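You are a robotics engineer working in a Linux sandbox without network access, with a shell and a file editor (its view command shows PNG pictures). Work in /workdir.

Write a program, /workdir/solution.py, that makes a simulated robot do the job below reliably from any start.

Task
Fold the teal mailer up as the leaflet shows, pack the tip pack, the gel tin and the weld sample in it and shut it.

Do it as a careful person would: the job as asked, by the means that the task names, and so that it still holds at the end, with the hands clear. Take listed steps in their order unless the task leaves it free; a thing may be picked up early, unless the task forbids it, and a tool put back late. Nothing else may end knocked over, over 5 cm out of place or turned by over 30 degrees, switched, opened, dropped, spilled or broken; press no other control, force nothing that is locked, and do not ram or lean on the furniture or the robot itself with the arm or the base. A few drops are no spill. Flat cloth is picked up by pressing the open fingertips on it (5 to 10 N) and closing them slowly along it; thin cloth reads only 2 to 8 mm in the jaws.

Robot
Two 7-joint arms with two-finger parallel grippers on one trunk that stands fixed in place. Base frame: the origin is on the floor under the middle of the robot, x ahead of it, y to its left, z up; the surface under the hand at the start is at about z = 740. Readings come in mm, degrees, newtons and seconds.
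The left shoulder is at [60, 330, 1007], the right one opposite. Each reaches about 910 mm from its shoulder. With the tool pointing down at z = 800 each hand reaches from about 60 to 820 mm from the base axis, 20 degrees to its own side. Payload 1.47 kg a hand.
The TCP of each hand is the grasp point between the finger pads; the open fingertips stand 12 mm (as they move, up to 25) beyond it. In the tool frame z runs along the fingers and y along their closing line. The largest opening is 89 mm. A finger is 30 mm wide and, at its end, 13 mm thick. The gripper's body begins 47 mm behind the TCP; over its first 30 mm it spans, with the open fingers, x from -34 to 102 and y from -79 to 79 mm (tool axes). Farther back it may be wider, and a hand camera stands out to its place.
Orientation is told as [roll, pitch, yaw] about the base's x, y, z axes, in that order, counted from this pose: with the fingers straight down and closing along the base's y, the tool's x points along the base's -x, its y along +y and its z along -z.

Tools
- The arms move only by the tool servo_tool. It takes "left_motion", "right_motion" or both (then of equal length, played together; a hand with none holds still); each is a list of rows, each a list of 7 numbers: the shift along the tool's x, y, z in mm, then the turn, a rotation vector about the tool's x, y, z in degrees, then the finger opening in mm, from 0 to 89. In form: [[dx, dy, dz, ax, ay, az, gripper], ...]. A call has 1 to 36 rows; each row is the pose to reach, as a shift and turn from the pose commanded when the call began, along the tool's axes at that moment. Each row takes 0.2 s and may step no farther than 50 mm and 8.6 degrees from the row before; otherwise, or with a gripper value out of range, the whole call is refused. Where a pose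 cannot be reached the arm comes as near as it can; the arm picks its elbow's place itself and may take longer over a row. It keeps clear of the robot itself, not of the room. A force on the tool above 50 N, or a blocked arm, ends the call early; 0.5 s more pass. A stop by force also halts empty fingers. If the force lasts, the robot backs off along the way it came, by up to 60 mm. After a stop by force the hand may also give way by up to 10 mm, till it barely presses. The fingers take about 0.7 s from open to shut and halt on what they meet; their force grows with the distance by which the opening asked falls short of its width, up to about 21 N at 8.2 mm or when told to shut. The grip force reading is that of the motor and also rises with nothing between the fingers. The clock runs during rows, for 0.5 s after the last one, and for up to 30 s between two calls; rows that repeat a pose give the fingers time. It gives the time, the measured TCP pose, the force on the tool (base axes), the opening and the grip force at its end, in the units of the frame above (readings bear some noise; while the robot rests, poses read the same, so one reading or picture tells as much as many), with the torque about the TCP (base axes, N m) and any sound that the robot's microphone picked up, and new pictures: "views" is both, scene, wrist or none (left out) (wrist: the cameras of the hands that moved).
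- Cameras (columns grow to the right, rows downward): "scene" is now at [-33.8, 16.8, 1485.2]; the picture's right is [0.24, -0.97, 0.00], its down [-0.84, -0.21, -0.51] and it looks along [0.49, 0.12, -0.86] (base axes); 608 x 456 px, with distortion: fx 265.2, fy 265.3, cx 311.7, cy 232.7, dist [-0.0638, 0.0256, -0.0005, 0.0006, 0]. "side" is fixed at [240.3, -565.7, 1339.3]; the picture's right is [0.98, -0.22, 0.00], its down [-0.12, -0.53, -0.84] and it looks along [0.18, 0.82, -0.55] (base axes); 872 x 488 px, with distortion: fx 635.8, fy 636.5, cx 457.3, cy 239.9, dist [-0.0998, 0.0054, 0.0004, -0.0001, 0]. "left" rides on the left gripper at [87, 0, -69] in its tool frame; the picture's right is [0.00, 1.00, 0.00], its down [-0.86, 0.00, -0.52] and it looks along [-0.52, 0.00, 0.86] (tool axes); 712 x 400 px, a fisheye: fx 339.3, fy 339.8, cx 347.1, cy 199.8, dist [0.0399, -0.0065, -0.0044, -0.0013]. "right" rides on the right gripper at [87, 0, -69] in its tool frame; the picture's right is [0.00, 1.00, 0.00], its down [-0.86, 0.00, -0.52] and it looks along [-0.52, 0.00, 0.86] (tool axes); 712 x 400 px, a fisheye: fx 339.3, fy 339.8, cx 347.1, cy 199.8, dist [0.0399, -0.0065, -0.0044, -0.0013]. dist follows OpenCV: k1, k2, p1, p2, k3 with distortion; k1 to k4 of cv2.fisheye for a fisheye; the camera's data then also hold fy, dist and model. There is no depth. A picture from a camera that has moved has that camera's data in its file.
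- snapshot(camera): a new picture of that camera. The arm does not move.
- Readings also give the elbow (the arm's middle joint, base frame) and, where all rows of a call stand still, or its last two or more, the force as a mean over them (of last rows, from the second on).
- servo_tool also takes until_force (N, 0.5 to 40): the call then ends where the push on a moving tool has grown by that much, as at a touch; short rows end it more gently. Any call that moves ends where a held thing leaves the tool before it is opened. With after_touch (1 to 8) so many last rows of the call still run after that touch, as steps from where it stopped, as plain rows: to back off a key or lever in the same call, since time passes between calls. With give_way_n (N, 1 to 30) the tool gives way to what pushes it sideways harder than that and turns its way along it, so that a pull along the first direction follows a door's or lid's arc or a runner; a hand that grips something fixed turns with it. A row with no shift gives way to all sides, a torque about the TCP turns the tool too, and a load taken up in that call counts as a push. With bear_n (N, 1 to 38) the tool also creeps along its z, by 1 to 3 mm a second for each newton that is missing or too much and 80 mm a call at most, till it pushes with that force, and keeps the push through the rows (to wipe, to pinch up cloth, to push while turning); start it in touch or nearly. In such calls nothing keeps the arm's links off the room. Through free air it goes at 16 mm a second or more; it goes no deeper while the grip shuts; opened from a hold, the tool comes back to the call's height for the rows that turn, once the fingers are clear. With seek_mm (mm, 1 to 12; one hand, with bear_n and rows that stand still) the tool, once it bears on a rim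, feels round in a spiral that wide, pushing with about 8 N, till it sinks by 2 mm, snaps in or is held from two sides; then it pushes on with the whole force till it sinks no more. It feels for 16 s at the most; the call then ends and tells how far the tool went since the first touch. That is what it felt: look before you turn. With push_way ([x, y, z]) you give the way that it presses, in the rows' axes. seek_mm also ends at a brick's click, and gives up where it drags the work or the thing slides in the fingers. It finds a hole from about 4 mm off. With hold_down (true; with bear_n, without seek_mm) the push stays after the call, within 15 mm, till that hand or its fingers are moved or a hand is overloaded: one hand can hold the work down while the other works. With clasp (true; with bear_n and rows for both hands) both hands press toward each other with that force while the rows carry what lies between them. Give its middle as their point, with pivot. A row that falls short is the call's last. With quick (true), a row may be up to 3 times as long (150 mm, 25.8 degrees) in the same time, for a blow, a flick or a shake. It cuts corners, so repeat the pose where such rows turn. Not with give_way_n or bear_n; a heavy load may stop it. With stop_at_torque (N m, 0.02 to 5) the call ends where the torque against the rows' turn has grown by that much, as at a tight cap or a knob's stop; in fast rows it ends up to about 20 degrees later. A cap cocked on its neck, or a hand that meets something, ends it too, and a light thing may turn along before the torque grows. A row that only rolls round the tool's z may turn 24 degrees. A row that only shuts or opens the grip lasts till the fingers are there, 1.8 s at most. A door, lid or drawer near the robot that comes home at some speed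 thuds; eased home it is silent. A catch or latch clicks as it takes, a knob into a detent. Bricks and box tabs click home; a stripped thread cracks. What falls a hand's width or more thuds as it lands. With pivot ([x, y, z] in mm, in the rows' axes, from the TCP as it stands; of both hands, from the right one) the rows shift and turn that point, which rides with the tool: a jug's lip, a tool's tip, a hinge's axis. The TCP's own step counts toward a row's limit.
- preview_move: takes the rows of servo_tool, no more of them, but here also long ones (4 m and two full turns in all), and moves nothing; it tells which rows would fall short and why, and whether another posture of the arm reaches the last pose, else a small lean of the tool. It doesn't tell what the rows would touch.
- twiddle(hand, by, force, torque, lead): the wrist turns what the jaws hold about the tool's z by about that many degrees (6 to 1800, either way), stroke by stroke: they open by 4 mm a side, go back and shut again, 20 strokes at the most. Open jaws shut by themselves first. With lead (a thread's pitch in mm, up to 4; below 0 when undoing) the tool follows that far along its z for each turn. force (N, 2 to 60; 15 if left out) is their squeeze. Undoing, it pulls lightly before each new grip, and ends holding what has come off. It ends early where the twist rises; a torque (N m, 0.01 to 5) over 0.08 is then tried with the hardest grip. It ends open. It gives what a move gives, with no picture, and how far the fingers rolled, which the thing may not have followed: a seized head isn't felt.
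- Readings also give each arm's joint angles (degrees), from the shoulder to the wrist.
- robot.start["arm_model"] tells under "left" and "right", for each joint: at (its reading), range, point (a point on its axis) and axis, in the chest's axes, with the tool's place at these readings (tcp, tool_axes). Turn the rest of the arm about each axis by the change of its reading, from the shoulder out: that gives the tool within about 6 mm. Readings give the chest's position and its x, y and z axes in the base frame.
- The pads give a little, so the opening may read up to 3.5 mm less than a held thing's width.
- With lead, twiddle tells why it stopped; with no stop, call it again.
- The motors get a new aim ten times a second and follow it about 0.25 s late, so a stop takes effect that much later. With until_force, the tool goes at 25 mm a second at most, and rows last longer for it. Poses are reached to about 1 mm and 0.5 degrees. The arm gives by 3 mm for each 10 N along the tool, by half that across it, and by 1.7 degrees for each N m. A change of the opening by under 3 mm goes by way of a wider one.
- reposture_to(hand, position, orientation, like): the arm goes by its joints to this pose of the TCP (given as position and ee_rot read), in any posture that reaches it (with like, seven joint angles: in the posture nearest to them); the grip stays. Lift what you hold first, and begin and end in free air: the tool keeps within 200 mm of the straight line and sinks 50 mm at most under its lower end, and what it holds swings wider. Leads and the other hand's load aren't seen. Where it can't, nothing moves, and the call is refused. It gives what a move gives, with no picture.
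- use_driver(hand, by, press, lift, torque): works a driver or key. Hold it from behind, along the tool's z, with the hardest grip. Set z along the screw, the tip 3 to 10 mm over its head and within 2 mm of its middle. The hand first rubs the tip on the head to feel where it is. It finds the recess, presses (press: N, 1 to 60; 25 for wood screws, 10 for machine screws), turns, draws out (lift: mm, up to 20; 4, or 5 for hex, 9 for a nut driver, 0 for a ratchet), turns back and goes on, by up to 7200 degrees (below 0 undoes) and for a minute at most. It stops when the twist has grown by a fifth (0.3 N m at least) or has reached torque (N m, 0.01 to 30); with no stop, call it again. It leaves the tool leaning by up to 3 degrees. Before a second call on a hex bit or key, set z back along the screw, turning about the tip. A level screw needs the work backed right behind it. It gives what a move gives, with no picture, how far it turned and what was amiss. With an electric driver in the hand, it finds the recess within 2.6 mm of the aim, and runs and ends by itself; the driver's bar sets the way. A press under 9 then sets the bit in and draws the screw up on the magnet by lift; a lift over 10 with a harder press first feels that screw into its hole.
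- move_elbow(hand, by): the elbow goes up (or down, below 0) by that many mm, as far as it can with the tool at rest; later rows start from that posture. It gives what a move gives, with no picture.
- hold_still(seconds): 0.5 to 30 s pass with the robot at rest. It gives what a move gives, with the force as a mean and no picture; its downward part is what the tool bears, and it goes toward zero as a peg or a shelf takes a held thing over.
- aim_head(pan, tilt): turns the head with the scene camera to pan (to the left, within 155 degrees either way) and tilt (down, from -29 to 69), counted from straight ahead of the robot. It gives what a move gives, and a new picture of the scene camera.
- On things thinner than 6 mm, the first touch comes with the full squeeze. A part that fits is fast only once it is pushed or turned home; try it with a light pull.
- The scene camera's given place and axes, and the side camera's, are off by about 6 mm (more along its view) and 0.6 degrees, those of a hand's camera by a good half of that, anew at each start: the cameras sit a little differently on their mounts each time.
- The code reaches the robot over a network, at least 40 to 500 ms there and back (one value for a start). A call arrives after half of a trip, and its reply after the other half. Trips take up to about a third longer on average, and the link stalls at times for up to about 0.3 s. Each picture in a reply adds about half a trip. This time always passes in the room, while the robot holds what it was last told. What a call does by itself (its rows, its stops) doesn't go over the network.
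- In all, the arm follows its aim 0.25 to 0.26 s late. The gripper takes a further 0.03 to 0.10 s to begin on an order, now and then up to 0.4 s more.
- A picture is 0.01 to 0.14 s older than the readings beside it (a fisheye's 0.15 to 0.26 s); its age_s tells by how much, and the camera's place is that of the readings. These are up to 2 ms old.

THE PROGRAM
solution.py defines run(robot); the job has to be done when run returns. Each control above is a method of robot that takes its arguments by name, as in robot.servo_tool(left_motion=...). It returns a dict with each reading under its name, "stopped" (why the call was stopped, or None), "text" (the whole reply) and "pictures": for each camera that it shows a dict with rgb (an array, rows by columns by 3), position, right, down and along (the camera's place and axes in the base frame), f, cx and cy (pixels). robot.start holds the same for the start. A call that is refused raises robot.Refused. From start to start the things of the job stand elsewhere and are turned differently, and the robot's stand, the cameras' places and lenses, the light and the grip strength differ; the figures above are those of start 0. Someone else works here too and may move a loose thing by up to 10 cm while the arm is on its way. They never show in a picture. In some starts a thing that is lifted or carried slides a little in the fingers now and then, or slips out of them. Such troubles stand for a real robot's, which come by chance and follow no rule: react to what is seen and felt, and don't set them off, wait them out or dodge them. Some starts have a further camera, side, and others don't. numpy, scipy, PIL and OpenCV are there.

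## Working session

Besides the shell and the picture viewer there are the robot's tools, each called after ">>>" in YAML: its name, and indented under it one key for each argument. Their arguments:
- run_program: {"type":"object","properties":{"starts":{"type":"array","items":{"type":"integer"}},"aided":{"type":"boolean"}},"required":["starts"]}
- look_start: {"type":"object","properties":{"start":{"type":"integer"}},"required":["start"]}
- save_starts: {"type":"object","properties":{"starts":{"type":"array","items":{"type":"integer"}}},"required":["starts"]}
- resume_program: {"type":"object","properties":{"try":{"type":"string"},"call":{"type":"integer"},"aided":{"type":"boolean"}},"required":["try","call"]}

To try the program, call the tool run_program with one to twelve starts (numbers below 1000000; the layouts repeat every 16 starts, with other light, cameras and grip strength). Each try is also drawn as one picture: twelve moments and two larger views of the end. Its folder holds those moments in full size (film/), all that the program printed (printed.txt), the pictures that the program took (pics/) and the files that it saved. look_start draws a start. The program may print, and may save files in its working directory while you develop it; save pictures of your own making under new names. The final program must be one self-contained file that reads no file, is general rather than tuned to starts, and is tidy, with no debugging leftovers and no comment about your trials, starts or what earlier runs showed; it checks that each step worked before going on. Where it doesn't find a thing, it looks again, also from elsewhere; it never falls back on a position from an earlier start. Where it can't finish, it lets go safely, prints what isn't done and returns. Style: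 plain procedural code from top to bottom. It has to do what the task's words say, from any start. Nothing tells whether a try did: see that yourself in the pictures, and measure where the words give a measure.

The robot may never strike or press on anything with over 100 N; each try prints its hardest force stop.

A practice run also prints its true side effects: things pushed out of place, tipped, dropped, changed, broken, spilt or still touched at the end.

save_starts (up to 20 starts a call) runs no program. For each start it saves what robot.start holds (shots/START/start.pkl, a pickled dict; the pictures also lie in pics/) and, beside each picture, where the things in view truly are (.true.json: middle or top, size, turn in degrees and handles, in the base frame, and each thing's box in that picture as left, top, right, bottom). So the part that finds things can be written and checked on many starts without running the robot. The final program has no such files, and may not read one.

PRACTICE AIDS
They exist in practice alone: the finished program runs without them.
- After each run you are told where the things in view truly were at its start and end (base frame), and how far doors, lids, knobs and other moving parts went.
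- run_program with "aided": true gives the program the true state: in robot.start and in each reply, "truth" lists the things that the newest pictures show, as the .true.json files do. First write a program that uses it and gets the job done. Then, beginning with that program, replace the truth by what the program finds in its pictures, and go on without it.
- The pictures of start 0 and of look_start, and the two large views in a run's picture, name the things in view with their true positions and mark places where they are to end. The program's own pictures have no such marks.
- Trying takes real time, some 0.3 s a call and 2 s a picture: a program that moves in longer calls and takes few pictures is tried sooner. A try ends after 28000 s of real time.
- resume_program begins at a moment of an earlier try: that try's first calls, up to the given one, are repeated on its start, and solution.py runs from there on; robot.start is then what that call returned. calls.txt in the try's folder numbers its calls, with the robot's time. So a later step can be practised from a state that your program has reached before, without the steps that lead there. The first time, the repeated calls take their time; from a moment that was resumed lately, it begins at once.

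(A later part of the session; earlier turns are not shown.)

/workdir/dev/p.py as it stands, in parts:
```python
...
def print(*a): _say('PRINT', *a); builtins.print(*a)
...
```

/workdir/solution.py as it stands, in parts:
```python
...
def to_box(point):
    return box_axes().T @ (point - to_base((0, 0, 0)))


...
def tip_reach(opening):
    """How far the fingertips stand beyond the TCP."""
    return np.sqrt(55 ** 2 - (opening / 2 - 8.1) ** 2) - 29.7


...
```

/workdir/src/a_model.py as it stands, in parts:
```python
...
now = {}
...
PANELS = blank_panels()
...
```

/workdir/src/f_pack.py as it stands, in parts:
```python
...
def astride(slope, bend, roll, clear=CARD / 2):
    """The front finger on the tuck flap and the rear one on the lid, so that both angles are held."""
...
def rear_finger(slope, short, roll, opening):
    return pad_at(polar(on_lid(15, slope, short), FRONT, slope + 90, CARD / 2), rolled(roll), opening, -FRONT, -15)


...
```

```bash
cd /workdir && cat mk; echo ------; cat dev/p.py; echo ------; cat dev/var.py; echo ------; cat lg2; echo -----; cat fake.py; echo -----; cat ed.py; echo ----; cat evi.py; ls runs | tail -30
```

```text
#!/bin/bash
cd /workdir; cat src/*.py "${@/#/dev/}" > solution.py; python3 -m py_compile solution.py
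------

# ======== development patch
import pickle, sys, time, builtins
np.set_printoptions(precision=1, suppress=True, linewidth=220)
_LOG = open('log.txt', 'w', buffering=1)
def _say(*a): _LOG.write(' '.join(str(x) for x in a) + '\n')
def print(*a): _say('PRINT', *a); builtins.print(*a)
_D = {'truth': {}, 'seen': {}, 'n': 0, 't0': time.time()}
def _truth(reply):
    for t in reply.get('truth') or []: _D['truth'][t['name']] = t
def _true_state():
    T = _D['truth']
    if 'teal mailer' not in T: return None
    m = T['teal mailer']; k = 51.5 * (1 - np.cos(np.radians(m['tilt'])))
    return {n: T.get('teal mailer ' + n, {}).get('now', 0.) for n in PANELS} | dict(x=m['centre'][0] + np.sin(np.radians(m['yaw'])) * k, y=m['centre'][1] - np.cos(np.radians(m['yaw'])) * k, yaw=m['yaw'], base=m['tilt'])
def _changes():
    s = _true_state() or {}; out = []
    for k, v in s.items():
        if abs(v - _D['seen'].get(k, 0)) > 1.2: _D['seen'][k] = v; out.append('%s:%d' % (k, round(v)))
    return ', '.join(out)
_note = note
def note(reply): _truth(reply); return _note(reply)
def _caller():
    f = sys._getframe(2); names = []
    while f and f.f_code.co_name != 'run':
        if f.f_code.co_name not in ('move', 'play', 'wrapped', '<lambda>', 'nudge', 'grip', '_play', 'both', 'repeat'): names.append(f.f_code.co_name)
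        f = f.f_back
    return '<'.join(names[:2])
_play = play
def play(ways, *a, **k):
    try: return _play(ways, *a, **k)
    finally:
        r = now['reply']; extra = ' | '.join(l for l in r['text'].split('\n') if not l.startswith(('clock', 'left_', 'right_', 'chest', 'head')) and 'joints allow' not in l and l.strip())
        for h in ways:
            p = measured(h); q = np.round(r[h + '_joint angles']).astype(int); tip = p.tcp + p.axes[:, 2] * tip_reach(p.opening)
            lim = np.array(now['arms'][h]['range']); near = min((q - lim[:, 0]).min(), (lim[:, 1] - q).min()) < 6
            _say('%.0f' % r['clock'], _caller(), h[0], np.round(to_box(tip)).astype(int), 'F', np.round(force_on(h)).astype(int), 'g', gap(h), *(['gf%.0f' % r[h + '_grip_force']] if r[h + '_grip_force'] > 2 else []), 'e%.1f' % np.linalg.norm(p.tcp - now[h].tcp), _changes(), ('LIM %s' % q) if near else '', extra[:200])
_hover = hover
def hover(hand, *a, **k):
    _hover(hand, *a, **k); _say('  posture', hand, np.round(now['reply'][hand + '_joint angles']).astype(int))
def take_views(*cameras):
    wait(.5); pics = {}
    for c in cameras:
        r = now['robot'].snapshot(camera=c); _truth(r); pics[c] = r['pictures'][c]
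    _D['n'] += 1; name = 'v%04d_%s' % (now['reply']['clock'], _caller().replace('<', '-'))
    pickle.dump(dict(pics={c: dict(p, rgb=cv2.imencode('.png', p['rgb'])[1]) for c, p in pics.items()}, true=_true_state(), truth=_D['truth'], belief=dict(now['mailer']), mount=now['mount'], bench=now['bench'],
                     hands={h: tuple(measured(h)) for h in HANDS}, args=_D.get('args')), open(name + '.pkl', 'wb'))
    return [view_of(c, p) for c, p in pics.items()]
def _error():
    t, m = _true_state(), now['mailer']
    return '' if t is None else 'err %s %s' % (np.array([m['x'] - t['x'], m['y'] - t['y'], wrap(m['yaw'] - t['yaw'])]), {n: round(m[n] - t[n]) for n in PANELS if abs(m[n] - t[n]) > 6})
def _checkpoint(name):
    wait(.5); keep = {k: tuple(v) if k in HANDS else v for k, v in now.items() if k not in ('robot', 'reply', 'views')}
    pickle.dump(dict(keep, clock=now['reply']['clock'], truth=_D['truth']), open('cp_%s.pkl' % name, 'wb')); _say('== checkpoint', name, now['reply']['clock'], 'real %.0f' % (time.time() - _D['t0']), _error())
def _stage(f):
    def wrapped(*a):
        name = '_'.join([f.__name__] + [str(x).replace(' ', '') for x in a])
        if _D.get('done'): return
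        if 'RESUME' in globals() and not _D.get('resumed'):
            if name == RESUME[0]:
                import base64; d = pickle.loads(base64.b64decode(min(RESUME[1], key=lambda c: abs(c[0] - now['robot'].start['clock']))[1])); _D['truth'] = d.pop('truth'); now.update(d); _D['resumed'] = True
                for h in HANDS: now[h] = Pose(*now[h])
            return
        f(*a); _checkpoint(name)
        if name == globals().get('UNTIL'): _D['done'] = True
    return wrapped
_achieve = achieve
def achieve(step, *a):
    def f(*a): _achieve(step, *a)
    f.__name__ = step.__name__; _stage(f)(*a)
_choose = choose_work_place
def choose_work_place():
    g = _choose(); _say('GOAL', {k: round(float(v)) for k, v in g.items()}); return g

_locate = locate
def locate(views, folds=(), *a):
    t0 = time.time()
    try: _locate(views, folds, *a)
    finally: _say('  look', _caller(), _error(), 'mis %.2f' % mismatch(views, now['mailer']), {f: round(now['mailer'][f]) for f in folds[:4]}, '%.0fs' % (time.time() - t0))
_look = look
def look(*folds): _D['args'] = folds; _look(*folds)
_find = find_item
def find_item(name, *a):
    p = _find(name, *a); t = _D['truth'].get(name); _say('  item', name, p, t and (t['centre'], t['yaw'], t['tilt'])); return p
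------

_run0 = run
def run(robot):
    _truth(robot.start); c = _D['truth']['teal mailer']['centre'][:2]; C = {0: [403.0, 233.0], 1: [438.0, 93.0], 2: [339.0, 164.0], 3: [418.0, 141.0], 4: [413.0, 117.0], 5: [478.0, 233.0], 6: [356.0, 191.0], 7: [548.0, 218.0], 8: [325.0, 281.0], 9: [339.0, 279.0], 10: [325.0, 155.0], 11: [367.0, 165.0], 12: [402.0, 185.0], 13: [322.0, 253.0], 14: [436.0, 188.0], 15: [353.0, 271.0]}
    k = min(C, key=lambda k: np.hypot(C[k][0] - c[0], C[k][1] - c[1])); TUCK[:] = [(113, 117, 120, 98)[k % 4]]; _say('LAYOUT', k, TUCK); _run0(robot)
_move = move
def move(hand, *poses, **o):
    if sys._getframe(1).f_code.co_name in ('shut_lid', 'bend_tuck_in') and hand == 'right':
        for p in poses: _move(hand, p, **o)
    else: return _move(hand, *poses, **o)
------
#!/bin/bash
# lg2 RUN START FROM [TO] : compact log of one try between checkpoints
d=$(ls -d /workdir/runs/$(printf %03d $1)_start$2); sed -n "/${3:-.}/,/${4:-zzzz}/p" $d/log.txt | grep -v "hover<hover\|travel<hover .*[0-9] *$\|settle<" | sed -e "s/'//g; s/right /R /g; s/left /L /g; s/ wall//g; s/front/fr/g; s/back/bk/g; s/<achieve//; s/: /:/g; s/  */ /g; s/\[ /[/g; s/the force on the tool//; s/; the commanded.*//" | cut -c1-${W:-170}
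-----
import pickle,glob,sys,lay,collections
exec(''.join(open(f).read() for f in sorted(glob.glob('/workdir/src/*.py'))))
np.set_printoptions(precision=0,suppress=True,linewidth=200)
def jac(h,q):
    st=now['robot'].start; m=now['arms'][h]; R=np.eye(3); o=np.array(st['chest position']); A=[];P=[]
    for a,p,r,x in zip(m['axis'],m['point'],m['at'],q):
        P.append(o+R@p); A.append(R@a); R=R@turn(a,x-r); o=P[-1]-R@p
    t=o+R@m['tcp']; A=np.array(A); return t,R@np.transpose(m['tool_axes']),np.vstack([np.cross(A,t-np.array(P)).T*np.pi/180,A.T]),np.array(P)
def spheres(h,q,g):
    p,R,_,P=jac(h,q); out=[]
    def seg(a,b,r,n=6): out.extend((*(a+(b-a)*t),r) for t in np.linspace(0,1,n))
    seg(P[0]-[0,0,250],P[0],65); seg(P[0],P[2],62); seg(P[2],P[3],62,2); seg(P[3],P[4],58,8); seg(P[4],P[6],50,3); seg(P[6]-R[:,2]*110,P[6],45,4)
    T=lambda *a:p+R@np.array(a,float)
    seg(T(0,-30,-75),T(0,30,-75),36,3); seg(T(0,-15,-115),T(0,15,-115),38,2); seg(T(-42,0,-85),T(-42,0,-105),20,2); seg(T(30,0,-110),T(87,0,-72),14,4); seg(T(87,0,-72),T(87,0,-72),20,1)
    for s in (-1,1): seg(T(0,s*(g/2+30),-40),T(0,s*(g/2+5),8),15,4)
    return np.array(out)
def who():
    f=sys._getframe(2); n=[]
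    while f.f_code.co_name!='achieve' and f.f_code.co_name!='<module>':
        if f.f_code.co_name not in('move','play','nudge','grip','travel','servo_tool','reposture_to','both'): n.append('%s:%d'%(f.f_code.co_name,f.f_lineno))
        f=f.f_back
    return '<'.join(n[-2:])
class Robot:
    class Refused(Exception): pass
    def __init__(s,k):
        s.start=pickle.load(open(f'shots/{k}/start.pkl','rb')); s.r=dict(s.start); s.q={h:np.array(s.start[h+'_joint angles']) for h in HANDS}; s.g=dict(left=89,right=89); s.t=0; s.cmd={}; s.bad={}
    def solve(s,h,p,R):
        q=s.q[h]; lo,hi=np.transpose(now['arms'][h]['range'])
        for i in range(6):
            t,A,J,P=jac(h,q); e=np.r_[p-t,Rotation.from_matrix(R@A.T).as_rotvec(degrees=True)]
            if np.linalg.norm(e)<.3: break
            Wt=np.array([1,1,1,3,3,3.]); J=J*Wt[:,None]; w=np.clip(np.minimum(q-lo,hi-q)/12,.02,1)
            q=np.clip(q+np.clip(w*(J.T@np.linalg.solve((J*w)@J.T+.01*np.eye(6),e*Wt)),-20,20),lo,hi)
        s.q[h]=q; m=min((q-lo).min(),(hi-q).min())
        if np.linalg.norm(e)>3 : s.flag('REACH',h,-np.linalg.norm(e),q)
        elif m<3: s.flag('lim',h,m,q)
    def flag(s,k,h,v,x):
        w=who(); key=(w.split('<')[-1].split(':')[0],k,h); x=(w,x)
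        if key not in s.bad or v<s.bad[key][0]: s.bad[key]=(round(v),x)
    def reply(s,stopped=None):
        for h in HANDS:
            p,R=s.cmd.get(h) or jac(h,s.q[h])[:2]
            s.r.update({h+'_position':p,h+'_ee_rot':Rotation.from_matrix(R@FINGERS_DOWN).as_euler('xyz',degrees=True),h+'_grip_width':s.g[h],h+'_contact_force':np.array([0,0,0.]),h+'_joint angles':s.q[h]})
        return dict(s.r,stopped=stopped,text='',clock=s.t)
    def servo_tool(s,**k):
        base={h:s.cmd.get(h) or jac(h,s.q[h])[:2] for h in HANDS}; hs=[h for h in HANDS if h+'_motion' in k]; n=len(k[hs[0]+'_motion']); assert n<=36
        for i in range(n):
            for h in hs:
                r=k[h+'_motion'][i]; assert np.isfinite(r).all(); p,R=base[h]; s.cmd[h]=(p+R@r[:3],R@Rotation.from_rotvec(r[3:6],degrees=True).as_matrix()); s.g[h]=r[6]; s.solve(h,*s.cmd[h])
            if i%3==0 or i==n-1:
                a,b=(spheres(h,s.q[h],s.g[h]) for h in HANDS); D=np.linalg.norm(a[:,None,:3]-b[None,:,:3],axis=2)-a[:,None,3]-b[None,:,3]
                if D.min()<8: s.flag('ARMS','',D.min(),tuple(int(x) for x in np.unravel_index(D.argmin(),D.shape)))
                if 'torch' in now:
                    m=(a[:,2]-a[:,3]<860)&(abs(a[:,0]-400)<110+a[:,3])&(np.arange(len(a))>6); 
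                    if m.any() and (a[m,1]+a[m,3]).max()-now['mailer']['y']>296: s.flag('far left','',now['mailer']['y']-(a[m,1]+a[m,3]).max(),'')
        s.t+=n*.2+.7; return s.reply()
    def reposture_to(s,hand,position,orientation,like):
        s.q[hand]=np.array(like); s.cmd[hand]=(np.array(position),Rotation.from_euler('xyz',orientation,degrees=True).as_matrix()@FINGERS_DOWN); s.solve(hand,*s.cmd[hand]); s.t+=3; return s.reply()
    def hold_still(s,seconds): s.t+=seconds; return s.reply()
def require(a,b): pass
def look(*a): pass
def bear(*a): pass
def take_views(*a): return []
def survey(): now['mailer']=dict.fromkeys(PANELS,0.)|dict(x=X,y=Y,yaw=bearing([X,Y,0]-shoulder('left'))-92); now['torch']=1; park(*HANDS)
def place_blank(): now['work place']={k:now['mailer'][k] for k in POSE}
def locate(*a): pass
def has_arrived(n): travel('right', tips_at((0, -20, 130), leaning(10, -10, FRONT), 89)); move('right', tips_at((250, -20, 130), leaning(10, -10, FRONT), 89)); return True
_sl=shut_lid
def shut_lid(): _sl(); park(*HANDS); now['mailer'].update({'lid':50,'tuck flap':45}); _sl()
def find_item(n,*v): t=lay.truth(K)[n]; return np.array([*t['centre'][:2],t['yaw']])
_c=catch_edge
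def catch_edge(hand,edge,away,axes,opening,force): move(hand,pad_at(edge+8*away+50*UP,axes,opening,away),pad_at(edge+8*away,axes,opening,away),pad_at(edge,axes,opening,away)); return edge
for a in sys.argv[1:]:
    K,X,Y=map(int,a.split(',')); r=Robot(K); now.clear(); run(r); print(a,'t',round(r.t))
    for k,v in r.bad.items(): print('  ',*k[1:],v[0],*v[1])
-----
import glob
def sub(*pairs):
    for a,b in zip(pairs[::2],pairs[1::2]):
        hits=[f for f in sorted(glob.glob('/workdir/src/*.py')) if a in open(f).read()]
        assert len(hits)==1,(a,hits); s=open(hits[0]).read(); assert s.count(a)==1,(a,s.count(a)); open(hits[0],'w').write(s.replace(a,b))
def func(name,new):
    import re
    for f in sorted(glob.glob('/workdir/src/*.py')):
        s=open(f).read(); m=re.search(r'^def %s\(.*?(?=^\S|\Z)'%name,s,re.S|re.M)
        if m:
            e=re.compile(r'^\S',re.M).search(s,s.index('\n',m.start())+1); e=e.start() if e else len(s)
            open(f,'w').write(s[:m.start()]+(new.strip('\n')+'\n\n\n' if new.strip() else '')+s[e:]); return
    raise KeyError(name)
----
import os; os.environ['OMP_NUM_THREADS']=os.environ['OPENBLAS_NUM_THREADS']='1'
from vv import *
import multiprocessing as mp
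cv2.setNumThreads(1)
def one(f):
    d=loadv(f); out=[]
    for v in d['views']:
        if v['camera']=='left': continue
        close=len(d['views'])==1 and v['camera']=='right'
        for n,it in ITEMS.items():
            t=d['truth'].get(n)
            if not t: continue
            c=np.array(t['centre'],float); inbox=np.hypot(*to_box(c)[:2])<90
            if close and np.hypot(*(c-now['right'].tcp)[:2])>45: continue
            if inbox or (n=='weld sample' and np.hypot(*to_box(np.array(d['truth']['tip pack']['centre']))[:2])>90): continue
            al=np.linalg.norm((CELLS - shoulder('right'))[..., :2], axis=-1) < 800
            if close: al&=np.linalg.norm(CELLS[..., :2] - c[:2], axis=-1) < 130
            al&=~cells_near(to_base((0,0,0)),90)
            s,p=match_item(it,v,al); s2,p2=match_item(it,v,al&(np.linalg.norm(CELLS[..., :2] - c[:2], axis=-1) >35))
            if p is None: p=np.zeros(3)
            e=now['right'].axes.T@[*(p[:2]-c[:2]),0]
            out.append((n,'close' if close else v['camera'],inbox,s,s2,e[0],e[1],0 if n=='gel tin' else (p[2]-t['yaw']+90)%180-90,f[14:35],p2))
    return out
if __name__=='__main__':
    fs=[]
    for a in sys.argv[1:]:
      for d0 in sorted(glob.glob('/workdir/runs/%s'%a.replace(':','_start'))):
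        p=sorted(glob.glob(d0+'/v*pick*.pkl')); fs+=p or sorted(glob.glob(d0+'/v*park-achieve.pkl'))[-1:]
    R=sum(mp.Pool(2).map(one,fs),[]); G={}
    for r in R: G.setdefault(r[:3],[]).append(r)
    np.set_printoptions(precision=2)
    for k,rs in sorted(G.items()):
        a=np.array([r[3:8] for r in rs]); print(k,len(a),'min',a.min(0),'med',np.median(a,0),'max',a.max(0))
    for r in R:
        if not r[2] and (r[3]<.5 or r[4]>r[3]-.2 or np.hypot(r[5],r[6])>7 or abs(r[7])>8): print(r[:2],np.array(r[3:8]),r[8:])
061_start35
062_start48
062_start49
062_start50
062_start52
062_start54
062_start55
062_start56
062_start58
063_start48
064_start64
064_start66
064_start68
064_start72
064_start73
064_start75
064_start77
064_start79
065_start80
065_start81
065_start82
065_start83
065_start84
065_start85
065_start86
065_start89
065_start90
065_start91
065_start92
065_start94
```

```bash
cd /workdir && cat vv.py; ls runs/065_*90*/ runs/065_*90*/* | head -80
```

```text
import pickle,glob,time,sys,os
exec(''.join(open(f).read() for f in sorted(glob.glob('/workdir/src/*.py'))))
np.set_printoptions(precision=1,suppress=True,linewidth=200)
def loadv(f,mount=None):
    d=pickle.load(open(f,'rb')); now['bench']=d['bench']; now['mount']=mount or d['mount']; now['mailer']=dict(d['belief'])
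    for h in HANDS: now[h]=Pose(*d['hands'][h])
    d['views']=[view_of(c,dict(p,rgb=cv2.imdecode(p['rgb'],1))) for c,p in d['pics'].items()]; return d
def rundir(r,s): return glob.glob('/workdir/runs/%03d_start%d'%(r,s))[0]
def cp(r,s,name): return pickle.load(open(rundir(r,s)+'/cp_%s.pkl'%name,'rb'))
def draw(view,state,k=1.):
    im=cv2.resize(view['rgb'][:,:,::-1],None,fx=k,fy=k,interpolation=cv2.INTER_CUBIC); fr=panel_frames(state); pl,px,_=seen_edges(view,folded_edges(fr)); vis=in_sight(view,fr,pl); hit=np.zeros(len(px)); hit[nearest_edges(view,fr,3)[0]]=1; px=px[vis]; hit=hit[vis]
    for p,h in zip(px,hit):
        if abs(p).max()<900: cv2.circle(im,tuple(int(x) for x in (p+.5)*k),1,(0,255,255) if h>.3 else (255,0,255),-1)
    return im
def grid(ims,cols,out='/workdir/tmp/a.png'):
    ims=[cv2.cvtColor(i,cv2.COLOR_GRAY2BGR) if i.ndim==2 else i for i in ims]
    h=max(i.shape[0] for i in ims); w=max(i.shape[1] for i in ims); ims=[cv2.copyMakeBorder(i,0,h-i.shape[0],0,w-i.shape[1],0) for i in ims]
    while len(ims)%cols: ims.append(ims[0]*0)
    cv2.imwrite(out,np.vstack([np.hstack(ims[i:i+cols]) for i in range(0,len(ims),cols)]))
def label(im,t): im=np.ascontiguousarray(im); cv2.putText(im,str(t),(4,14),0,.45,(255,255,0),1); return im
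def mapim(a): return np.ascontiguousarray(np.swapaxes(a,0,1)[::-1,::-1])
runs/065_start90/calls.txt
runs/065_start90/cp_fold_back.pkl
runs/065_start90/cp_fold_ears_left.pkl
runs/065_start90/cp_fold_ears_right.pkl
runs/065_start90/cp_fold_front.pkl
runs/065_start90/cp_fold_side_left.pkl
runs/065_start90/cp_fold_side_right.pkl
runs/065_start90/cp_fold_wing_left.pkl
runs/065_start90/cp_fold_wing_right.pkl
runs/065_start90/cp_pack_geltin.pkl
runs/065_start90/cp_pack_tippack.pkl
runs/065_start90/cp_pack_weldsample.pkl
runs/065_start90/cp_place_blank.pkl
runs/065_start90/cp_raise_front.pkl
runs/065_start90/cp_square_walls.pkl
runs/065_start90/cp_survey.pkl
runs/065_start90/film.png
runs/065_start90/log.txt
runs/065_start90/printed.txt
runs/065_start90/solution.py
runs/065_start90/v0017_survey-achieve.pkl
runs/065_start90/v0046_survey-achieve.pkl
runs/065_start90/v0052_survey-achieve.pkl
runs/065_start90/v0058_survey-achieve.pkl
runs/065_start90/v0072_survey-achieve.pkl
runs/065_start90/v0077_survey-achieve.pkl
runs/065_start90/v0084_survey-achieve.pkl
runs/065_start90/v0093_choose_work_place-choose_work_place.pkl
runs/065_start90/v0107_place_blank-achieve.pkl
runs/065_start90/v0138_place_blank-achieve.pkl
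runs/065_start90/v0168_place_blank-achieve.pkl
runs/065_start90/v0200_place_blank-achieve.pkl
runs/065_start90/v0231_look-look.pkl
runs/065_start90/v0282_look-look.pkl
runs/065_start90/v0315_look-look.pkl
runs/065_start90/v0325_look-look.pkl
runs/065_start90/v0347_look-look.pkl
runs/065_start90/v0376_look-look.pkl
runs/065_start90/v0385_look-look.pkl
runs/065_start90/v0419_look-look.pkl
runs/065_start90/v0446_look-look.pkl
runs/065_start90/v0476_look-look.pkl
runs/065_start90/v0503_look-look.pkl
runs/065_start90/v0537_look-look.pkl
runs/065_start90/v0565_look-look.pkl
runs/065_start90/v0593_look-look.pkl
runs/065_start90/v0624_look-look.pkl
runs/065_start90/v0656_look-look.pkl
runs/065_start90/v0681_look-look.pkl
runs/065_start90/v0690_look-look.pkl
runs/065_start90/v0730_look-look.pkl
runs/065_start90/v0767_look-look.pkl
runs/065_start90/v0796_look-look.pkl
runs/065_start90/v0806_look-look.pkl
runs/065_start90/v0847_look-look.pkl
runs/065_start90/v0886_look-look.pkl
runs/065_start90/v0903_find_item-find_item.pkl
runs/065_start90/v0914_find_item-find_item.pkl
runs/065_start90/v0927_lay_in-pack.pkl
runs/065_start90/v0931_look-look.pkl
runs/065_start90/v0942_has_arrived-pack.pkl
runs/065_start90/v0954_find_item-find_item.pkl
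runs/065_start90/v0963_find_item-find_item.pkl
runs/065_start90/v0974_lay_in-pack.pkl
runs/065_start90/v0978_look-look.pkl
runs/065_start90/v0991_has_arrived-pack.pkl
runs/065_start90/v1004_find_item-find_item.pkl
runs/065_start90/v1013_find_item-find_item.pkl
runs/065_start90/v1033_lay_in-pack.pkl
runs/065_start90/v1037_look-look.pkl
runs/065_start90/v1048_has_arrived-pack.pkl
runs/065_start90/v1061_look_afresh-achieve.pkl
runs/065_start90/v1081_has_arrived-pack.pkl
runs/065_start90/v1092_find_item-find_item.pkl
runs/065_start90/v1104_find_item-find_item.pkl
runs/065_start90/v1106_find_item-find_item.pkl
runs/065_start90/v1127_look_afresh-achieve.pkl
runs/065_start90/v1147_has_arrived-pack.pkl
runs/065_start90/v1158_find_item-find_item.pkl
runs/065_start90/v1168_find_item-find_item.pkl
```

```bash
cd /workdir && W=150 ./lg2 65 90 "checkpoint fold_wing_left" | head -60; echo; W=150 ./lg2 65 80 "checkpoint fold_wing_left" | head -50
```

```text
== checkpoint fold_wing_L 1369.6 real 2995 err [-0.1 1.2 0.2] {L fr ear:-8, L bk ear:-11, L top:-7, L inner:-7, R fr ear:-10, R bk ear:-11, R top:-11}
 posture L [17 -26 -30 120 -13 84 82]
 posture R [-115 28 146 120 -15 84 126]
 posture R [-73 30 137 150 -42 34 -53]
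 posture L [-24 56 56 79 -20 102 -6]
 look look<look err [0.7 1.8 0.5] {L fr ear:-8, L bk ear:-11, L top:-8, L inner:-7, R fr ear:-10, R bk ear:-11, R top:-11} mis 0.07 {bk:88, lid:1, tuc
1402 shut_lid l [-14 84 32] F [-2 -1 5] g 89.0 e1.9 
1403 shut_lid l [-15 69 30] F [-1 1 2] g 89.0 e1.1 
 look look<look err [0.3 1.5 0.4] {L fr ear:-8, L bk ear:-11, L top:-8, L inner:-7, R fr ear:-10, R bk ear:-11, R top:-11} mis 0.06 {bk:88, lid:0, tuc
 posture R [-83 26 130 148 -57 10 37]
1414 crease_tuck<shut_lid r [43 54 189] F [0 0 -1] g 39.9 e2.0 
1416 crease_tuck<shut_lid r [42 54 189] F [0 0 3] g 3.1 gf25 e1.6 lid:0 
1421 crease_tuck<shut_lid r [42 23 159] F [-1 -1 2] g 3.0 gf25 e0.9 tuck flap:90, x:360 
1428 crease_tuck<shut_lid r [101 -16 211] F [-1 0 0] g 30.0 e2.4 
 posture R [-4 25 68 99 -22 58 11]
 look look<look err [0.1 0.2 0.1] {tuck flap:6, L fr ear:-8, L bk ear:-11, L top:-9, L inner:-7, R fr ear:-10, R bk ear:-11, R top:-11} mis 0.06 {bk:8
1441 bend_tuck_in<shut_lid r [0 48 189] F [0 0 -1] g 24.8 e0.9 
1443 bend_tuck_in<shut_lid r [0 43 180] F [0 0 2] g 31.4 e0.7 lid:3, tuck flap:56 
1444 bend_tuck_in<shut_lid r [0 35 171] F [0 0 3] g 35.3 e0.5 lid:6, tuck flap:68 
1446 bend_tuck_in<shut_lid r [0 29 163] F [1 -1 4] g 36.4 e1.3 lid:9, tuck flap:76 
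1447 bend_tuck_in<shut_lid r [0 22 155] F [1 -1 4] g 34.6 e2.0 bk:90, lid:11, tuck flap:87 
1448 bend_tuck_in<shut_lid r [0 14 146] F [1 -1 5] g 34.6 e3.2 lid:15, tuck flap:95 
1449 bend_tuck_in<shut_lid r [0 5 138] F [-1 0 5] g 34.6 e3.8 lid:22, tuck flap:99 
1451 bend_tuck_in<shut_lid r [0 -4 129] F [-1 -2 4] g 34.1 gf3 e4.2 lid:29, tuck flap:103 
1452 bend_tuck_in<shut_lid r [0 -12 117] F [1 -3 6] g 32.6 gf4 e5.0 lid:39, tuck flap:110 
1454 shut_lid r [0 -21 104] F [-1 -3 6] g 32.7 gf4 e5.7 lid:50, tuck flap:108 
1455 shut_lid r [0 -27 92] F [1 -2 4] g 32.7 gf4 e5.3 lid:60, tuck flap:106, y:185 
1456 shut_lid r [-2 -26 88] F [6 2 20] g 43.6 gf16 e13.7 fr:91, lid:59, tuck flap:103, x:362, y:188 
1457 shut_lid r [-2 -27 89] F [6 5 21] g 43.6 gf16 e13.4 fr:87, tuck flap:98 
1459 shut_lid r [1 -37 77] F [1 1 2] g 47.8 e1.0 fr:83, lid:74, tuck flap:62, x:359, y:186 
1460 shut_lid r [1 -43 79] F [0 0 2] g 58.7 e1.2 
1461 shut_lid r [1 -49 79] F [0 1 2] g 70.9 e0.9 lid:76, x:357 
1462 shut_lid r [1 -56 74] F [-1 2 3] g 70.9 e1.6 lid:80, tuck flap:57, x:355, y:189, yaw:-123 
1463 shut_lid r [1 -56 70] F [1 2 7] g 71.3 gf3 e3.4 lid:83, tuck flap:44 
1468 shut_lid r [1 -57 87] F [1 -1 2] g 70.5 e1.4 lid:70, tuck flap:49 
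1470 shut_lid r [2 -58 205] F [-1 0 0] g 70.5 e3.3 lid:49 
1471 shut_lid l [-114 106 149] F [0 1 0] g 88.5 e1.7 
 look look<look err [0.3 0.8 1. ] {L fr ear:-8, L bk ear:-10, L top:-8, L inner:-7, R fr ear:-10, R bk ear:-11, R top:-11} mis 0.00 {lid:51} 1s
PRINT shut_lid:the lid stands at 51 degrees
1478 let_go l [-115 112 149] F [0 -1 -1] g 88.5 e0.0 
1479 let_go l [-139 145 197] F [-1 0 0] g 88.5 e3.5 
1480 let_go r [2 -52 210] F [0 1 0] g 82.6 e1.1 
1482 let_go r [16 -50 267] F [0 0 0] g 82.6 e2.4 
 posture L [17 -26 -30 120 -13 84 82]
 posture R [-114 29 145 120 -16 84 127]
 look look_afresh err [0.2 1.1 0.1] {L fr ear:-8, L bk ear:-10, L top:-8, L inner:-7, R fr ear:-10, R bk ear:-10, R top:-11} mis 0.00 {bk:90, base:-1,
 posture R [-70 30 136 149 -44 36 -50]
 posture L [-24 56 57 79 -21 103 -6]
 look look<look err [1. 0.8 -0.5] {L fr ear:-8, L bk ear:-10, L top:-8, L inner:-7, R fr ear:-10, R bk ear:-10, R top:-11} mis 0.01 {bk:91, lid:48, tu
1522 shut_lid l [-13 83 32] F [0 0 3] g 89.0 e3.0 
1523 shut_lid l [-13 68 31] F [0 1 2] g 89.0 e2.2 
 look look<look err [0.6 0.4 -0.4] {L fr ear:-8, L bk ear:-10, L top:-8, L inner:-7, R fr ear:-9, R bk ear:-10, R top:-11} mis 0.04 {bk:91, lid:49, tu
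 posture R [17 30 59 103 -42 54 36]
 look look<look err [0.6 0. 0. ] {L fr ear:-8, L bk ear:-10, L top:-8, L inner:-7, R fr ear:-9, R bk ear:-10, R top:-11} mis 0.02 {bk:88, lid:53, tuck
1536 bend_tuck_in<shut_lid r [-2 -46 152] F [0 0 0] g 88.8 e3.2 
1538 bend_tuck_in<shut_lid r [-1 -46 113] F [0 0 0] g 88.8 e1.9 
1539 bend_tuck_in<shut_lid r [0 -30 114] F [0 -1 0] g 88.8 e1.4 lid:47, tuck flap:55 
1539 bend_tuck_in<shut_lid r [0 -28 107] F [-1 -1 0] g 88.8 e0.8 tuck flap:61 
1540 bend_tuck_in<shut_lid r [1 -24 101] F [0 -1 0] g 88.8 e0.8 tuck flap:68 
1541 bend_tuck_in<shut_lid r [1 -20 95] F [-1 -1 0] g 88.8 e1.0 lid:45, tuck flap:74, y:187 

== checkpoint fold_wing_L 1067.7 real 2469 err [1.8 1.4 0.2] {L fr ear:-10, L bk ear:-10, R fr ear:-9, R bk ear:-12, R outer:-9, R top:-9}
 posture L [18 -27 -31 120 -13 83 82]
 posture R [-116 28 146 120 -15 84 126]
 posture R [-52 21 110 136 -27 29 -86]
 posture L [-35 55 53 76 -18 103 -7]
 look look<look err [0.4 1.3 0.7] {L fr ear:-10, L bk ear:-10, R fr ear:-9, R bk ear:-12, R outer:-8, R top:-9} mis 0.08 {bk:86, lid:3, tuck flap:-4} 
1100 shut_lid l [-17 83 30] F [-1 0 5] g 89.7 e1.7 
1101 shut_lid l [-15 68 30] F [1 2 2] g 89.3 e0.6 
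 look look<look err [0.6 1.7 0.7] {L fr ear:-10, L bk ear:-10, R fr ear:-9, R bk ear:-11, R outer:-6, R top:-9} mis 0.02 {bk:86, lid:2, tuck flap:-4} 
 posture R [-41 24 92 131 -6 10 -23]
1111 crease_tuck<shut_lid r [43 53 189] F [0 0 1] g 39.6 e1.8 
1112 crease_tuck<shut_lid r [43 53 188] F [1 1 0] g 3.2 gf18 e1.7 tuck flap:-3 
1117 crease_tuck<shut_lid r [42 22 159] F [0 -1 0] g 3.2 gf18 e1.4 lid:2, tuck flap:90 
1123 crease_tuck<shut_lid r [100 -16 210] F [0 0 0] g 29.8 e1.7 y:255 
 posture R [29 37 38 69 -15 67 -9]
 look look<look err [0.9 -1.7 -0. ] {L fr ear:-10, L bk ear:-10, R fr ear:-9, R bk ear:-11, R top:-9} mis 0.01 {bk:91, lid:-2, tuck flap:52} 2s
1134 bend_tuck_in<shut_lid r [0 46 189] F [0 -1 0] g 25.3 e1.5 
1135 bend_tuck_in<shut_lid r [0 42 181] F [0 0 2] g 31.2 e1.7 lid:4, tuck flap:54 
1136 bend_tuck_in<shut_lid r [0 35 173] F [-1 1 2] g 34.7 e2.1 lid:7, tuck flap:66 
1137 bend_tuck_in<shut_lid r [0 28 163] F [0 -1 3] g 36.3 e2.1 lid:10, tuck flap:75 
1139 bend_tuck_in<shut_lid r [0 23 156] F [-2 0 4] g 35.1 e2.6 lid:12, tuck flap:86 
1140 bend_tuck_in<shut_lid r [0 16 147] F [1 -2 6] g 35.1 e3.5 bk:91, lid:14, tuck flap:95 
1142 bend_tuck_in<shut_lid r [0 7 139] F [1 -1 5] g 34.3 e3.7 lid:20, tuck flap:103 
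1143 bend_tuck_in<shut_lid r [-1 -3 129] F [0 -3 4] g 32.8 e4.2 lid:29, tuck flap:107 
1144 bend_tuck_in<shut_lid r [0 -14 117] F [-1 -1 3] g 33.3 e4.1 lid:39, tuck flap:109 
1145 shut_lid r [0 -21 104] F [-2 -2 4] g 34.8 gf4 e3.9 lid:50, tuck flap:107, x:392 
1146 shut_lid r [0 -27 92] F [0 -3 4] g 34.8 gf5 e3.7 lid:60, tuck flap:105 
1147 shut_lid r [0 -32 77] F [0 -4 4] g 37.0 gf4 e4.7 fr:84, lid:71, tuck flap:99 
1149 shut_lid r [1 -30 77] F [1 1 3] g 40.3 gf3 e1.7 
1150 shut_lid r [1 -35 78] F [2 0 3] g 48.2 e1.8 fr:83, lid:73, tuck flap:98 
1151 shut_lid r [1 -41 81] F [0 1 3] g 59.3 e2.5 x:390 
1152 shut_lid r [1 -47 80] F [0 2 3] g 71.4 gf2 e3.1 
1153 shut_lid r [1 -55 74] F [0 1 2] g 71.4 e1.6 lid:80, tuck flap:96, x:385 
1154 shut_lid r [1 -56 68] F [1 0 2] g 70.8 e1.0 lid:85, tuck flap:92 
1155 bear<shut_lid r [1 -56 68] F [1 -1 3] g 70.8 e2.4 
1156 bear<shut_lid r [1 -56 64] F [1 0 2] g 70.8 e2.2 lid:89, tuck flap:90 
1157 bear<shut_lid r [0 -55 61] F [2 1 5] g 71.1 e3.5 lid:91, tuck flap:88 
1158 bear<shut_lid r [0 -54 60] F [2 1 7] g 71.9 gf3 e5.2 
1161 shut_lid r [0 -55 75] F [0 0 0] g 70.3 e0.6 
1163 shut_lid r [2 -56 198] F [0 1 0] g 70.3 e3.0 
1164 shut_lid l [-116 108 150] F [0 0 0] g 88.8 e1.1 
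 look look<look err [0.5 0.7 0.2] {L fr ear:-10, L bk ear:-10, R fr ear:-9, R bk ear:-12, R top:-10} mis 0.00 {lid:89} 1s
== checkpoint shut_lid 1170.9 real 2705 err [0.5 0.7 0.2] {L fr ear:-10, L bk ear:-10, R fr ear:-9, R bk ear:-12, R top:-10}
 posture L [18 -27 -30 120 -13 84 82]
 posture R [-114 28 146 120 -15 84 126]
PRINT The mailer is folded, packed and shut.
```

```bash
cd /workdir && W=150 ./lg2 65 91 "checkpoint fold_wing_left" | sed -n '8,75p'; ls start0 start0/pics
```

```text
1179 shut_lid l [-14 68 29] F [1 2 1] g 89.5 e1.0 
 look look<look err [1. 1.3 0. ] {L fr ear:-7, L bk ear:-9, R fr ear:-8, R bk ear:-10, R top:-8} mis 0.03 {bk:85, lid:2, tuck flap:-1} 2s
 posture R [-42 21 94 132 0 8 -28]
1190 crease_tuck<shut_lid r [41 57 188] F [-1 0 0] g 40.2 e1.2 
1192 crease_tuck<shut_lid r [41 56 188] F [1 1 0] g 2.8 gf25 e1.0 lid:2, tuck flap:-1 
1197 crease_tuck<shut_lid r [42 26 160] F [0 -1 0] g 2.8 gf25 e0.7 tuck flap:90 
1203 crease_tuck<shut_lid r [99 -13 210] F [-1 0 0] g 30.1 e2.5 
 posture R [28 36 39 72 -15 66 -9]
 look look<look err [-0.4 -0.1 -0.1] {L fr ear:-7, L bk ear:-9, R fr ear:-8, R bk ear:-10, R top:-8} mis 0.01 {bk:83, lid:7, tuck flap:50} 2s
1214 bend_tuck_in<shut_lid r [1 47 189] F [1 -1 0] g 24.7 e0.4 
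1216 bend_tuck_in<shut_lid r [1 42 179] F [0 0 0] g 31.7 e0.8 lid:5, tuck flap:60 
1217 bend_tuck_in<shut_lid r [1 35 171] F [0 0 3] g 34.9 e0.5 bk:88, lid:8, tuck flap:70 
1218 bend_tuck_in<shut_lid r [1 28 163] F [-1 0 4] g 34.9 e1.8 lid:10, tuck flap:78 
1220 bend_tuck_in<shut_lid r [1 22 156] F [-1 0 4] g 34.0 e2.9 bk:89, tuck flap:86 
1221 bend_tuck_in<shut_lid r [1 15 148] F [0 -1 4] g 34.0 e3.9 bk:91, lid:14, tuck flap:94 
1222 bend_tuck_in<shut_lid r [1 6 137] F [0 -1 4] g 34.5 e2.6 lid:20, tuck flap:102 
1223 bend_tuck_in<shut_lid r [1 -3 129] F [0 -1 5] g 33.8 gf2 e3.7 lid:29, tuck flap:104 
1225 bend_tuck_in<shut_lid r [2 -17 119] F [-1 1 2] g 36.1 gf4 e1.7 lid:39, tuck flap:99 
1226 shut_lid r [1 -28 105] F [0 -3 4] g 35.6 gf3 e4.0 lid:51, tuck flap:95 
1227 shut_lid r [2 -31 91] F [0 -1 2] g 35.2 gf2 e2.0 lid:63, tuck flap:89, x:385 
1229 shut_lid r [1 -32 76] F [1 -5 5] g 39.2 gf4 e4.1 lid:73, tuck flap:85 
1230 shut_lid r [2 -32 76] F [0 -1 4] g 39.3 gf3 e1.8 tuck flap:80 
1232 shut_lid r [2 -36 77] F [2 0 2] g 49.1 e1.2 lid:75, tuck flap:57 
1233 shut_lid r [1 -43 79] F [0 1 2] g 58.0 e1.1 x:383 
1234 shut_lid r [1 -48 78] F [0 1 2] g 70.4 e1.7 lid:77 
1235 shut_lid r [1 -56 73] F [0 1 2] g 69.9 e1.3 lid:82, x:379, y:256 
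1236 shut_lid r [1 -56 69] F [1 0 3] g 70.4 e2.3 lid:84, tuck flap:52 
1237 bear<shut_lid r [1 -56 68] F [1 0 5] g 70.9 gf3 e2.7 tuck flap:49 
1238 bear<shut_lid r [1 -56 68] F [1 1 7] g 70.9 gf3 e4.0 
1242 shut_lid r [2 -57 84] F [1 1 1] g 69.9 e2.0 lid:73, tuck flap:47 
1243 shut_lid r [3 -55 205] F [0 0 0] g 69.9 e2.8 lid:51 
1245 shut_lid l [-117 107 149] F [0 0 1] g 88.5 e1.9 
 look look<look err [1.5 -1.2 -0.1] {L fr ear:-7, L bk ear:-9, R fr ear:-8, R bk ear:-10, R top:-8} mis 0.00 {lid:51} 2s
PRINT shut_lid:the lid stands at 51 degrees
1252 let_go l [-121 104 149] F [0 0 0] g 88.5 e0.0 
1254 let_go l [-147 136 195] F [0 0 1] g 88.5 e1.7 
1255 let_go r [5 -54 209] F [0 1 0] g 82.0 e0.1 
1257 let_go r [21 -56 265] F [0 0 0] g 82.0 e2.8 
 posture L [18 -27 -30 120 -13 84 82]
 posture R [-115 28 146 120 -15 84 126]
 look look_afresh err [1.1 -0.4 0. ] {L fr ear:-7, L bk ear:-8, R fr ear:-8, R bk ear:-10, R top:-8} mis 0.00 {bk:90, base:0, fr:88, lid:53} 12s
 posture R [-53 21 112 137 -29 29 -81]
 posture L [-38 56 58 79 -21 102 -5]
 look look<look err [1.1 -0.9 -0.5] {L fr ear:-7, L bk ear:-8, R fr ear:-8, R bk ear:-10, R top:-8} mis 0.00 {bk:92, lid:50, tuck flap:47} 2s
1303 shut_lid l [-16 81 30] F [-2 1 5] g 89.8 e1.9 
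1304 shut_lid l [-15 67 29] F [1 1 2] g 89.8 e1.4 
 look look<look err [1.4 0.2 -0.5] {L fr ear:-7, L bk ear:-8, R fr ear:-8, R bk ear:-9, R top:-8} mis 0.01 {bk:91, lid:52, tuck flap:44} 1s
 posture R [34 34 43 89 -34 52 15]
 look look<look err [0.9 -1.2 -0.3] {tuck flap:-10, L fr ear:-7, L bk ear:-8, R fr ear:-8, R bk ear:-9, R top:-8} mis 0.01 {bk:88, lid:56, tuck flap:3
1317 bend_tuck_in<shut_lid r [1 -48 156] F [1 0 0] g 89.0 e1.1 
1318 bend_tuck_in<shut_lid r [1 -49 116] F [0 0 -1] g 89.0 e0.8 
1319 bend_tuck_in<shut_lid r [0 -34 116] F [0 1 0] g 89.0 e0.8 lid:49, tuck flap:51 
1320 bend_tuck_in<shut_lid r [1 -32 109] F [1 0 0] g 89.0 e0.4 tuck flap:57 
1321 bend_tuck_in<shut_lid r [1 -27 102] F [0 -1 -1] g 89.0 e0.7 tuck flap:64 
1322 bend_tuck_in<shut_lid r [0 -22 96] F [0 -1 0] g 89.0 e0.4 lid:46, tuck flap:73, x:381 
1323 bend_tuck_in<shut_lid r [0 -15 90] F [0 -2 1] g 89.0 e1.2 lid:45, tuck flap:85 
1324 bend_tuck_in<shut_lid r [0 -8 86] F [0 -3 0] g 89.0 e0.6 lid:44, tuck flap:94 
1325 bend_tuck_in<shut_lid r [0 -1 84] F [1 -3 2] g 89.0 e2.5 lid:42, tuck flap:103 
1326 bend_tuck_in<shut_lid r [-1 4 86] F [2 -8 7] g 89.0 e8.6 tuck flap:106 
1328 bend_tuck_in<shut_lid r [0 -11 113] F [0 0 -3] g 31.9 gf4 e0.5 base:4, bk:89, lid:4, tuck flap:146, x:343, y:265, yaw:-110 
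1329 shut_lid r [0 -18 102] F [1 0 1] g 32.1 gf3 e1.7 base:0, lid:14, x:336, y:270 
1332 shut_lid r [-1 -24 91] F [1 2 4] g 33.8 gf5 e2.7 lid:22, tuck flap:144, y:272 
1332 shut_lid r [-1 -24 91] F [1 2 4] g 33.8 gf5 e2.7 
1333 shut_lid r [-2 -30 84] F [3 1 13] g 39.8 gf7 e10.6 lid:31, tuck flap:138 
1335 shut_lid r [-2 -30 88] F [3 2 16] g 40.7 gf9 e11.8 lid:25 
1336 shut_lid r [-2 -35 90] F [6 3 18] g 51.4 gf9 e13.7 bk:91, lid:20, tuck flap:125 
1337 shut_lid r [-1 -41 93] F [6 3 18] g 64.8 gf16 e14.2 tuck flap:108 
1339 shut_lid r [-1 -50 93] F [9 1 20] g 75.3 gf13 e14.9 lid:25, tuck flap:90 
start0:
pics

start0/pics:
000_left.json
000_left.png
000_right.json
000_right.png
000_scene.json
000_scene.png
000_side.json
000_side.png
```

```bash
cd /workdir && cat > tmp/g.py <<'E'
from vv import *
now['bench']=740.; now['mailer']=dict.fromkeys(PANELS,0.)|dict(x=0,y=0,yaw=0)
def tip(p): return to_box(p.tcp+p.axes[:,2]*tip_reach(p.opening))
for T in (113,120):
  for st in ((57,110,-2),(46,T-2,5),(35,T,12),(26,T-1,18),(15,106,21)):
    p=astride(*st); print(T,st,tip(p),round(p.opening,1))
for st in ((14, 32, 15, 38), (13, 32, 7, 48), (12, 31, 0, 58),(11,30,0,70)): print(st,tip(rear_finger(*st)))
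E
python3 tmp/g.py; for s in 80 81 82 86 89 90 92 94; do echo $s $(grep LAYOUT runs/065_start$s/log.txt); W=120 ./lg2 65 $s "checkpoint fold_wing_left" | grep -B1 -A3 -m1 "^[0-9]* shut_lid r" | cut -d' ' -f3- | head -4; done
```

```text
113 (57, 110, -2) [  0.5  -1.3 125.7] 32.7
113 (46, 111, 5) [  0.5 -11.7 114. ] 32.6
113 (35, 113, 12) [  0.5 -19.3 100.7] 32.4
113 (26, 112, 18) [  0.5 -24.6  89.4] 32.7
113 (15, 106, 21) [  0.5 -27.7  74.4] 37.3
120 (57, 110, -2) [  0.5  -1.3 125.7] 32.7
120 (46, 118, 5) [  0.5  -9.6 112.7] 31.1
120 (35, 120, 12) [  0.5 -17.2 100. ] 30.8
120 (26, 119, 18) [  0.5 -22.6  89. ] 31.2
120 (15, 106, 21) [  0.5 -27.7  74.4] 37.3
(14, 32, 15, 38) [  0.5 -31.1  75.8]
(13, 32, 7, 48) [  0.5 -36.4  76.8]
(12, 31, 0, 58) [  0.5 -42.3  78.8]
(11, 30, 0, 70) [  0.5 -49.6  77.8]
80 LAYOUT 0 [113]
r [0 -14 117] F [-1 -1 3] g 33.3 e4.1 lid:39, tuck flap:109 
r [0 -21 104] F [-2 -2 4] g 34.8 gf4 e3.9 lid:50, tuck flap:107, x:392 
r [0 -27 92] F [0 -3 4] g 34.8 gf5 e3.7 lid:60, tuck flap:105 
r [0 -32 77] F [0 -4 4] g 37.0 gf4 e4.7 fr:84, lid:71, tuck flap:99 
81 LAYOUT 1 [117]
r [0 -14 116] F [-1 -2 4] g 32.9 gf2 e4.5 lid:40, tuck flap:110 
r [1 -20 103] F [0 -1 4] g 34.0 gf4 e3.6 lid:51, x:381, yaw:-107 
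r [1 -27 91] F [-1 -2 3] g 34.0 gf4 e3.7 lid:61, tuck flap:106 
r [1 -26 76] F [0 2 4] g 39.8 gf6 e2.3 fr:83, lid:70, tuck flap:109 
82 LAYOUT 2 [120]
r [-1 -11 116] F [0 -2 7] g 33.6 gf3 e3.7 lid:38, tuck flap:115 
r [-1 -20 103] F [-1 -3 5] g 33.6 gf4 e3.7 lid:49, tuck flap:118 
r [-1 -25 91] F [-1 -3 4] g 33.6 gf4 e3.5 lid:59 
r [1 -27 74] F [0 0 1] g 40.7 e1.1 fr:91, lid:72, tuck flap:104, x:385, y:248 
86 LAYOUT 6 [120]
r [-1 -11 115] F [1 -1 4] g 32.7 gf5 e3.1 lid:38, tuck flap:115 
r [-2 -19 103] F [1 -2 5] g 32.7 gf4 e4.2 lid:50, y:257 
r [-2 -24 92] F [-2 -1 4] g 33.1 gf4 e3.8 lid:59, tuck flap:112 
r [-1 -27 75] F [0 -1 3] g 38.7 gf5 e1.5 lid:72, tuck flap:105, x:385 
89 LAYOUT 9 [117]
r [1 -13 118] F [1 -2 7] g 33.2 gf4 e4.9 lid:39, tuck flap:107 
r [1 -22 104] F [-1 -3 5] g 33.2 gf4 e5.3 lid:51 
r [1 -26 91] F [1 -2 5] g 33.2 gf4 e3.4 lid:62, tuck flap:102, x:378 
r [1 -29 76] F [-1 -3 5] g 37.6 e2.4 fr:82, lid:72, tuck flap:98 
90 LAYOUT 10 [120]
r [0 -12 117] F [1 -3 6] g 32.6 gf4 e5.0 lid:39, tuck flap:110 
r [0 -21 104] F [-1 -3 6] g 32.7 gf4 e5.7 lid:50, tuck flap:108 
r [0 -27 92] F [1 -2 4] g 32.7 gf4 e5.3 lid:60, tuck flap:106, y:185 
r [-2 -26 88] F [6 2 20] g 43.6 gf16 e13.7 fr:91, lid:59, tuck flap:103, x:362, y:188 
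92 LAYOUT 12 [113]
r [0 -13 117] F [-1 -1 5] g 34.5 gf4 e3.1 lid:39 
r [-1 -21 104] F [1 -1 6] g 34.5 gf4 e4.0 lid:50 
r [-1 -27 92] F [-1 -3 4] g 34.5 gf4 e3.6 lid:60, tuck flap:106, x:376 
r [0 -29 76] F [1 -3 5] g 35.8 gf2 e1.8 fr:85, lid:73, tuck flap:99, x:378 
94 LAYOUT 14 [120]
r [0 -11 117] F [1 -2 6] g 33.9 gf4 e4.6 lid:38, tuck flap:109 
r [0 -20 105] F [0 -3 6] g 33.9 gf4 e5.6 lid:49 
r [0 -25 91] F [-1 -1 3] g 33.9 gf5 e3.2 lid:60, tuck flap:105, x:399, y:247 
r [1 -27 76] F [-1 0 4] g 39.2 gf6 e1.8 fr:83, lid:71, tuck flap:100 
```

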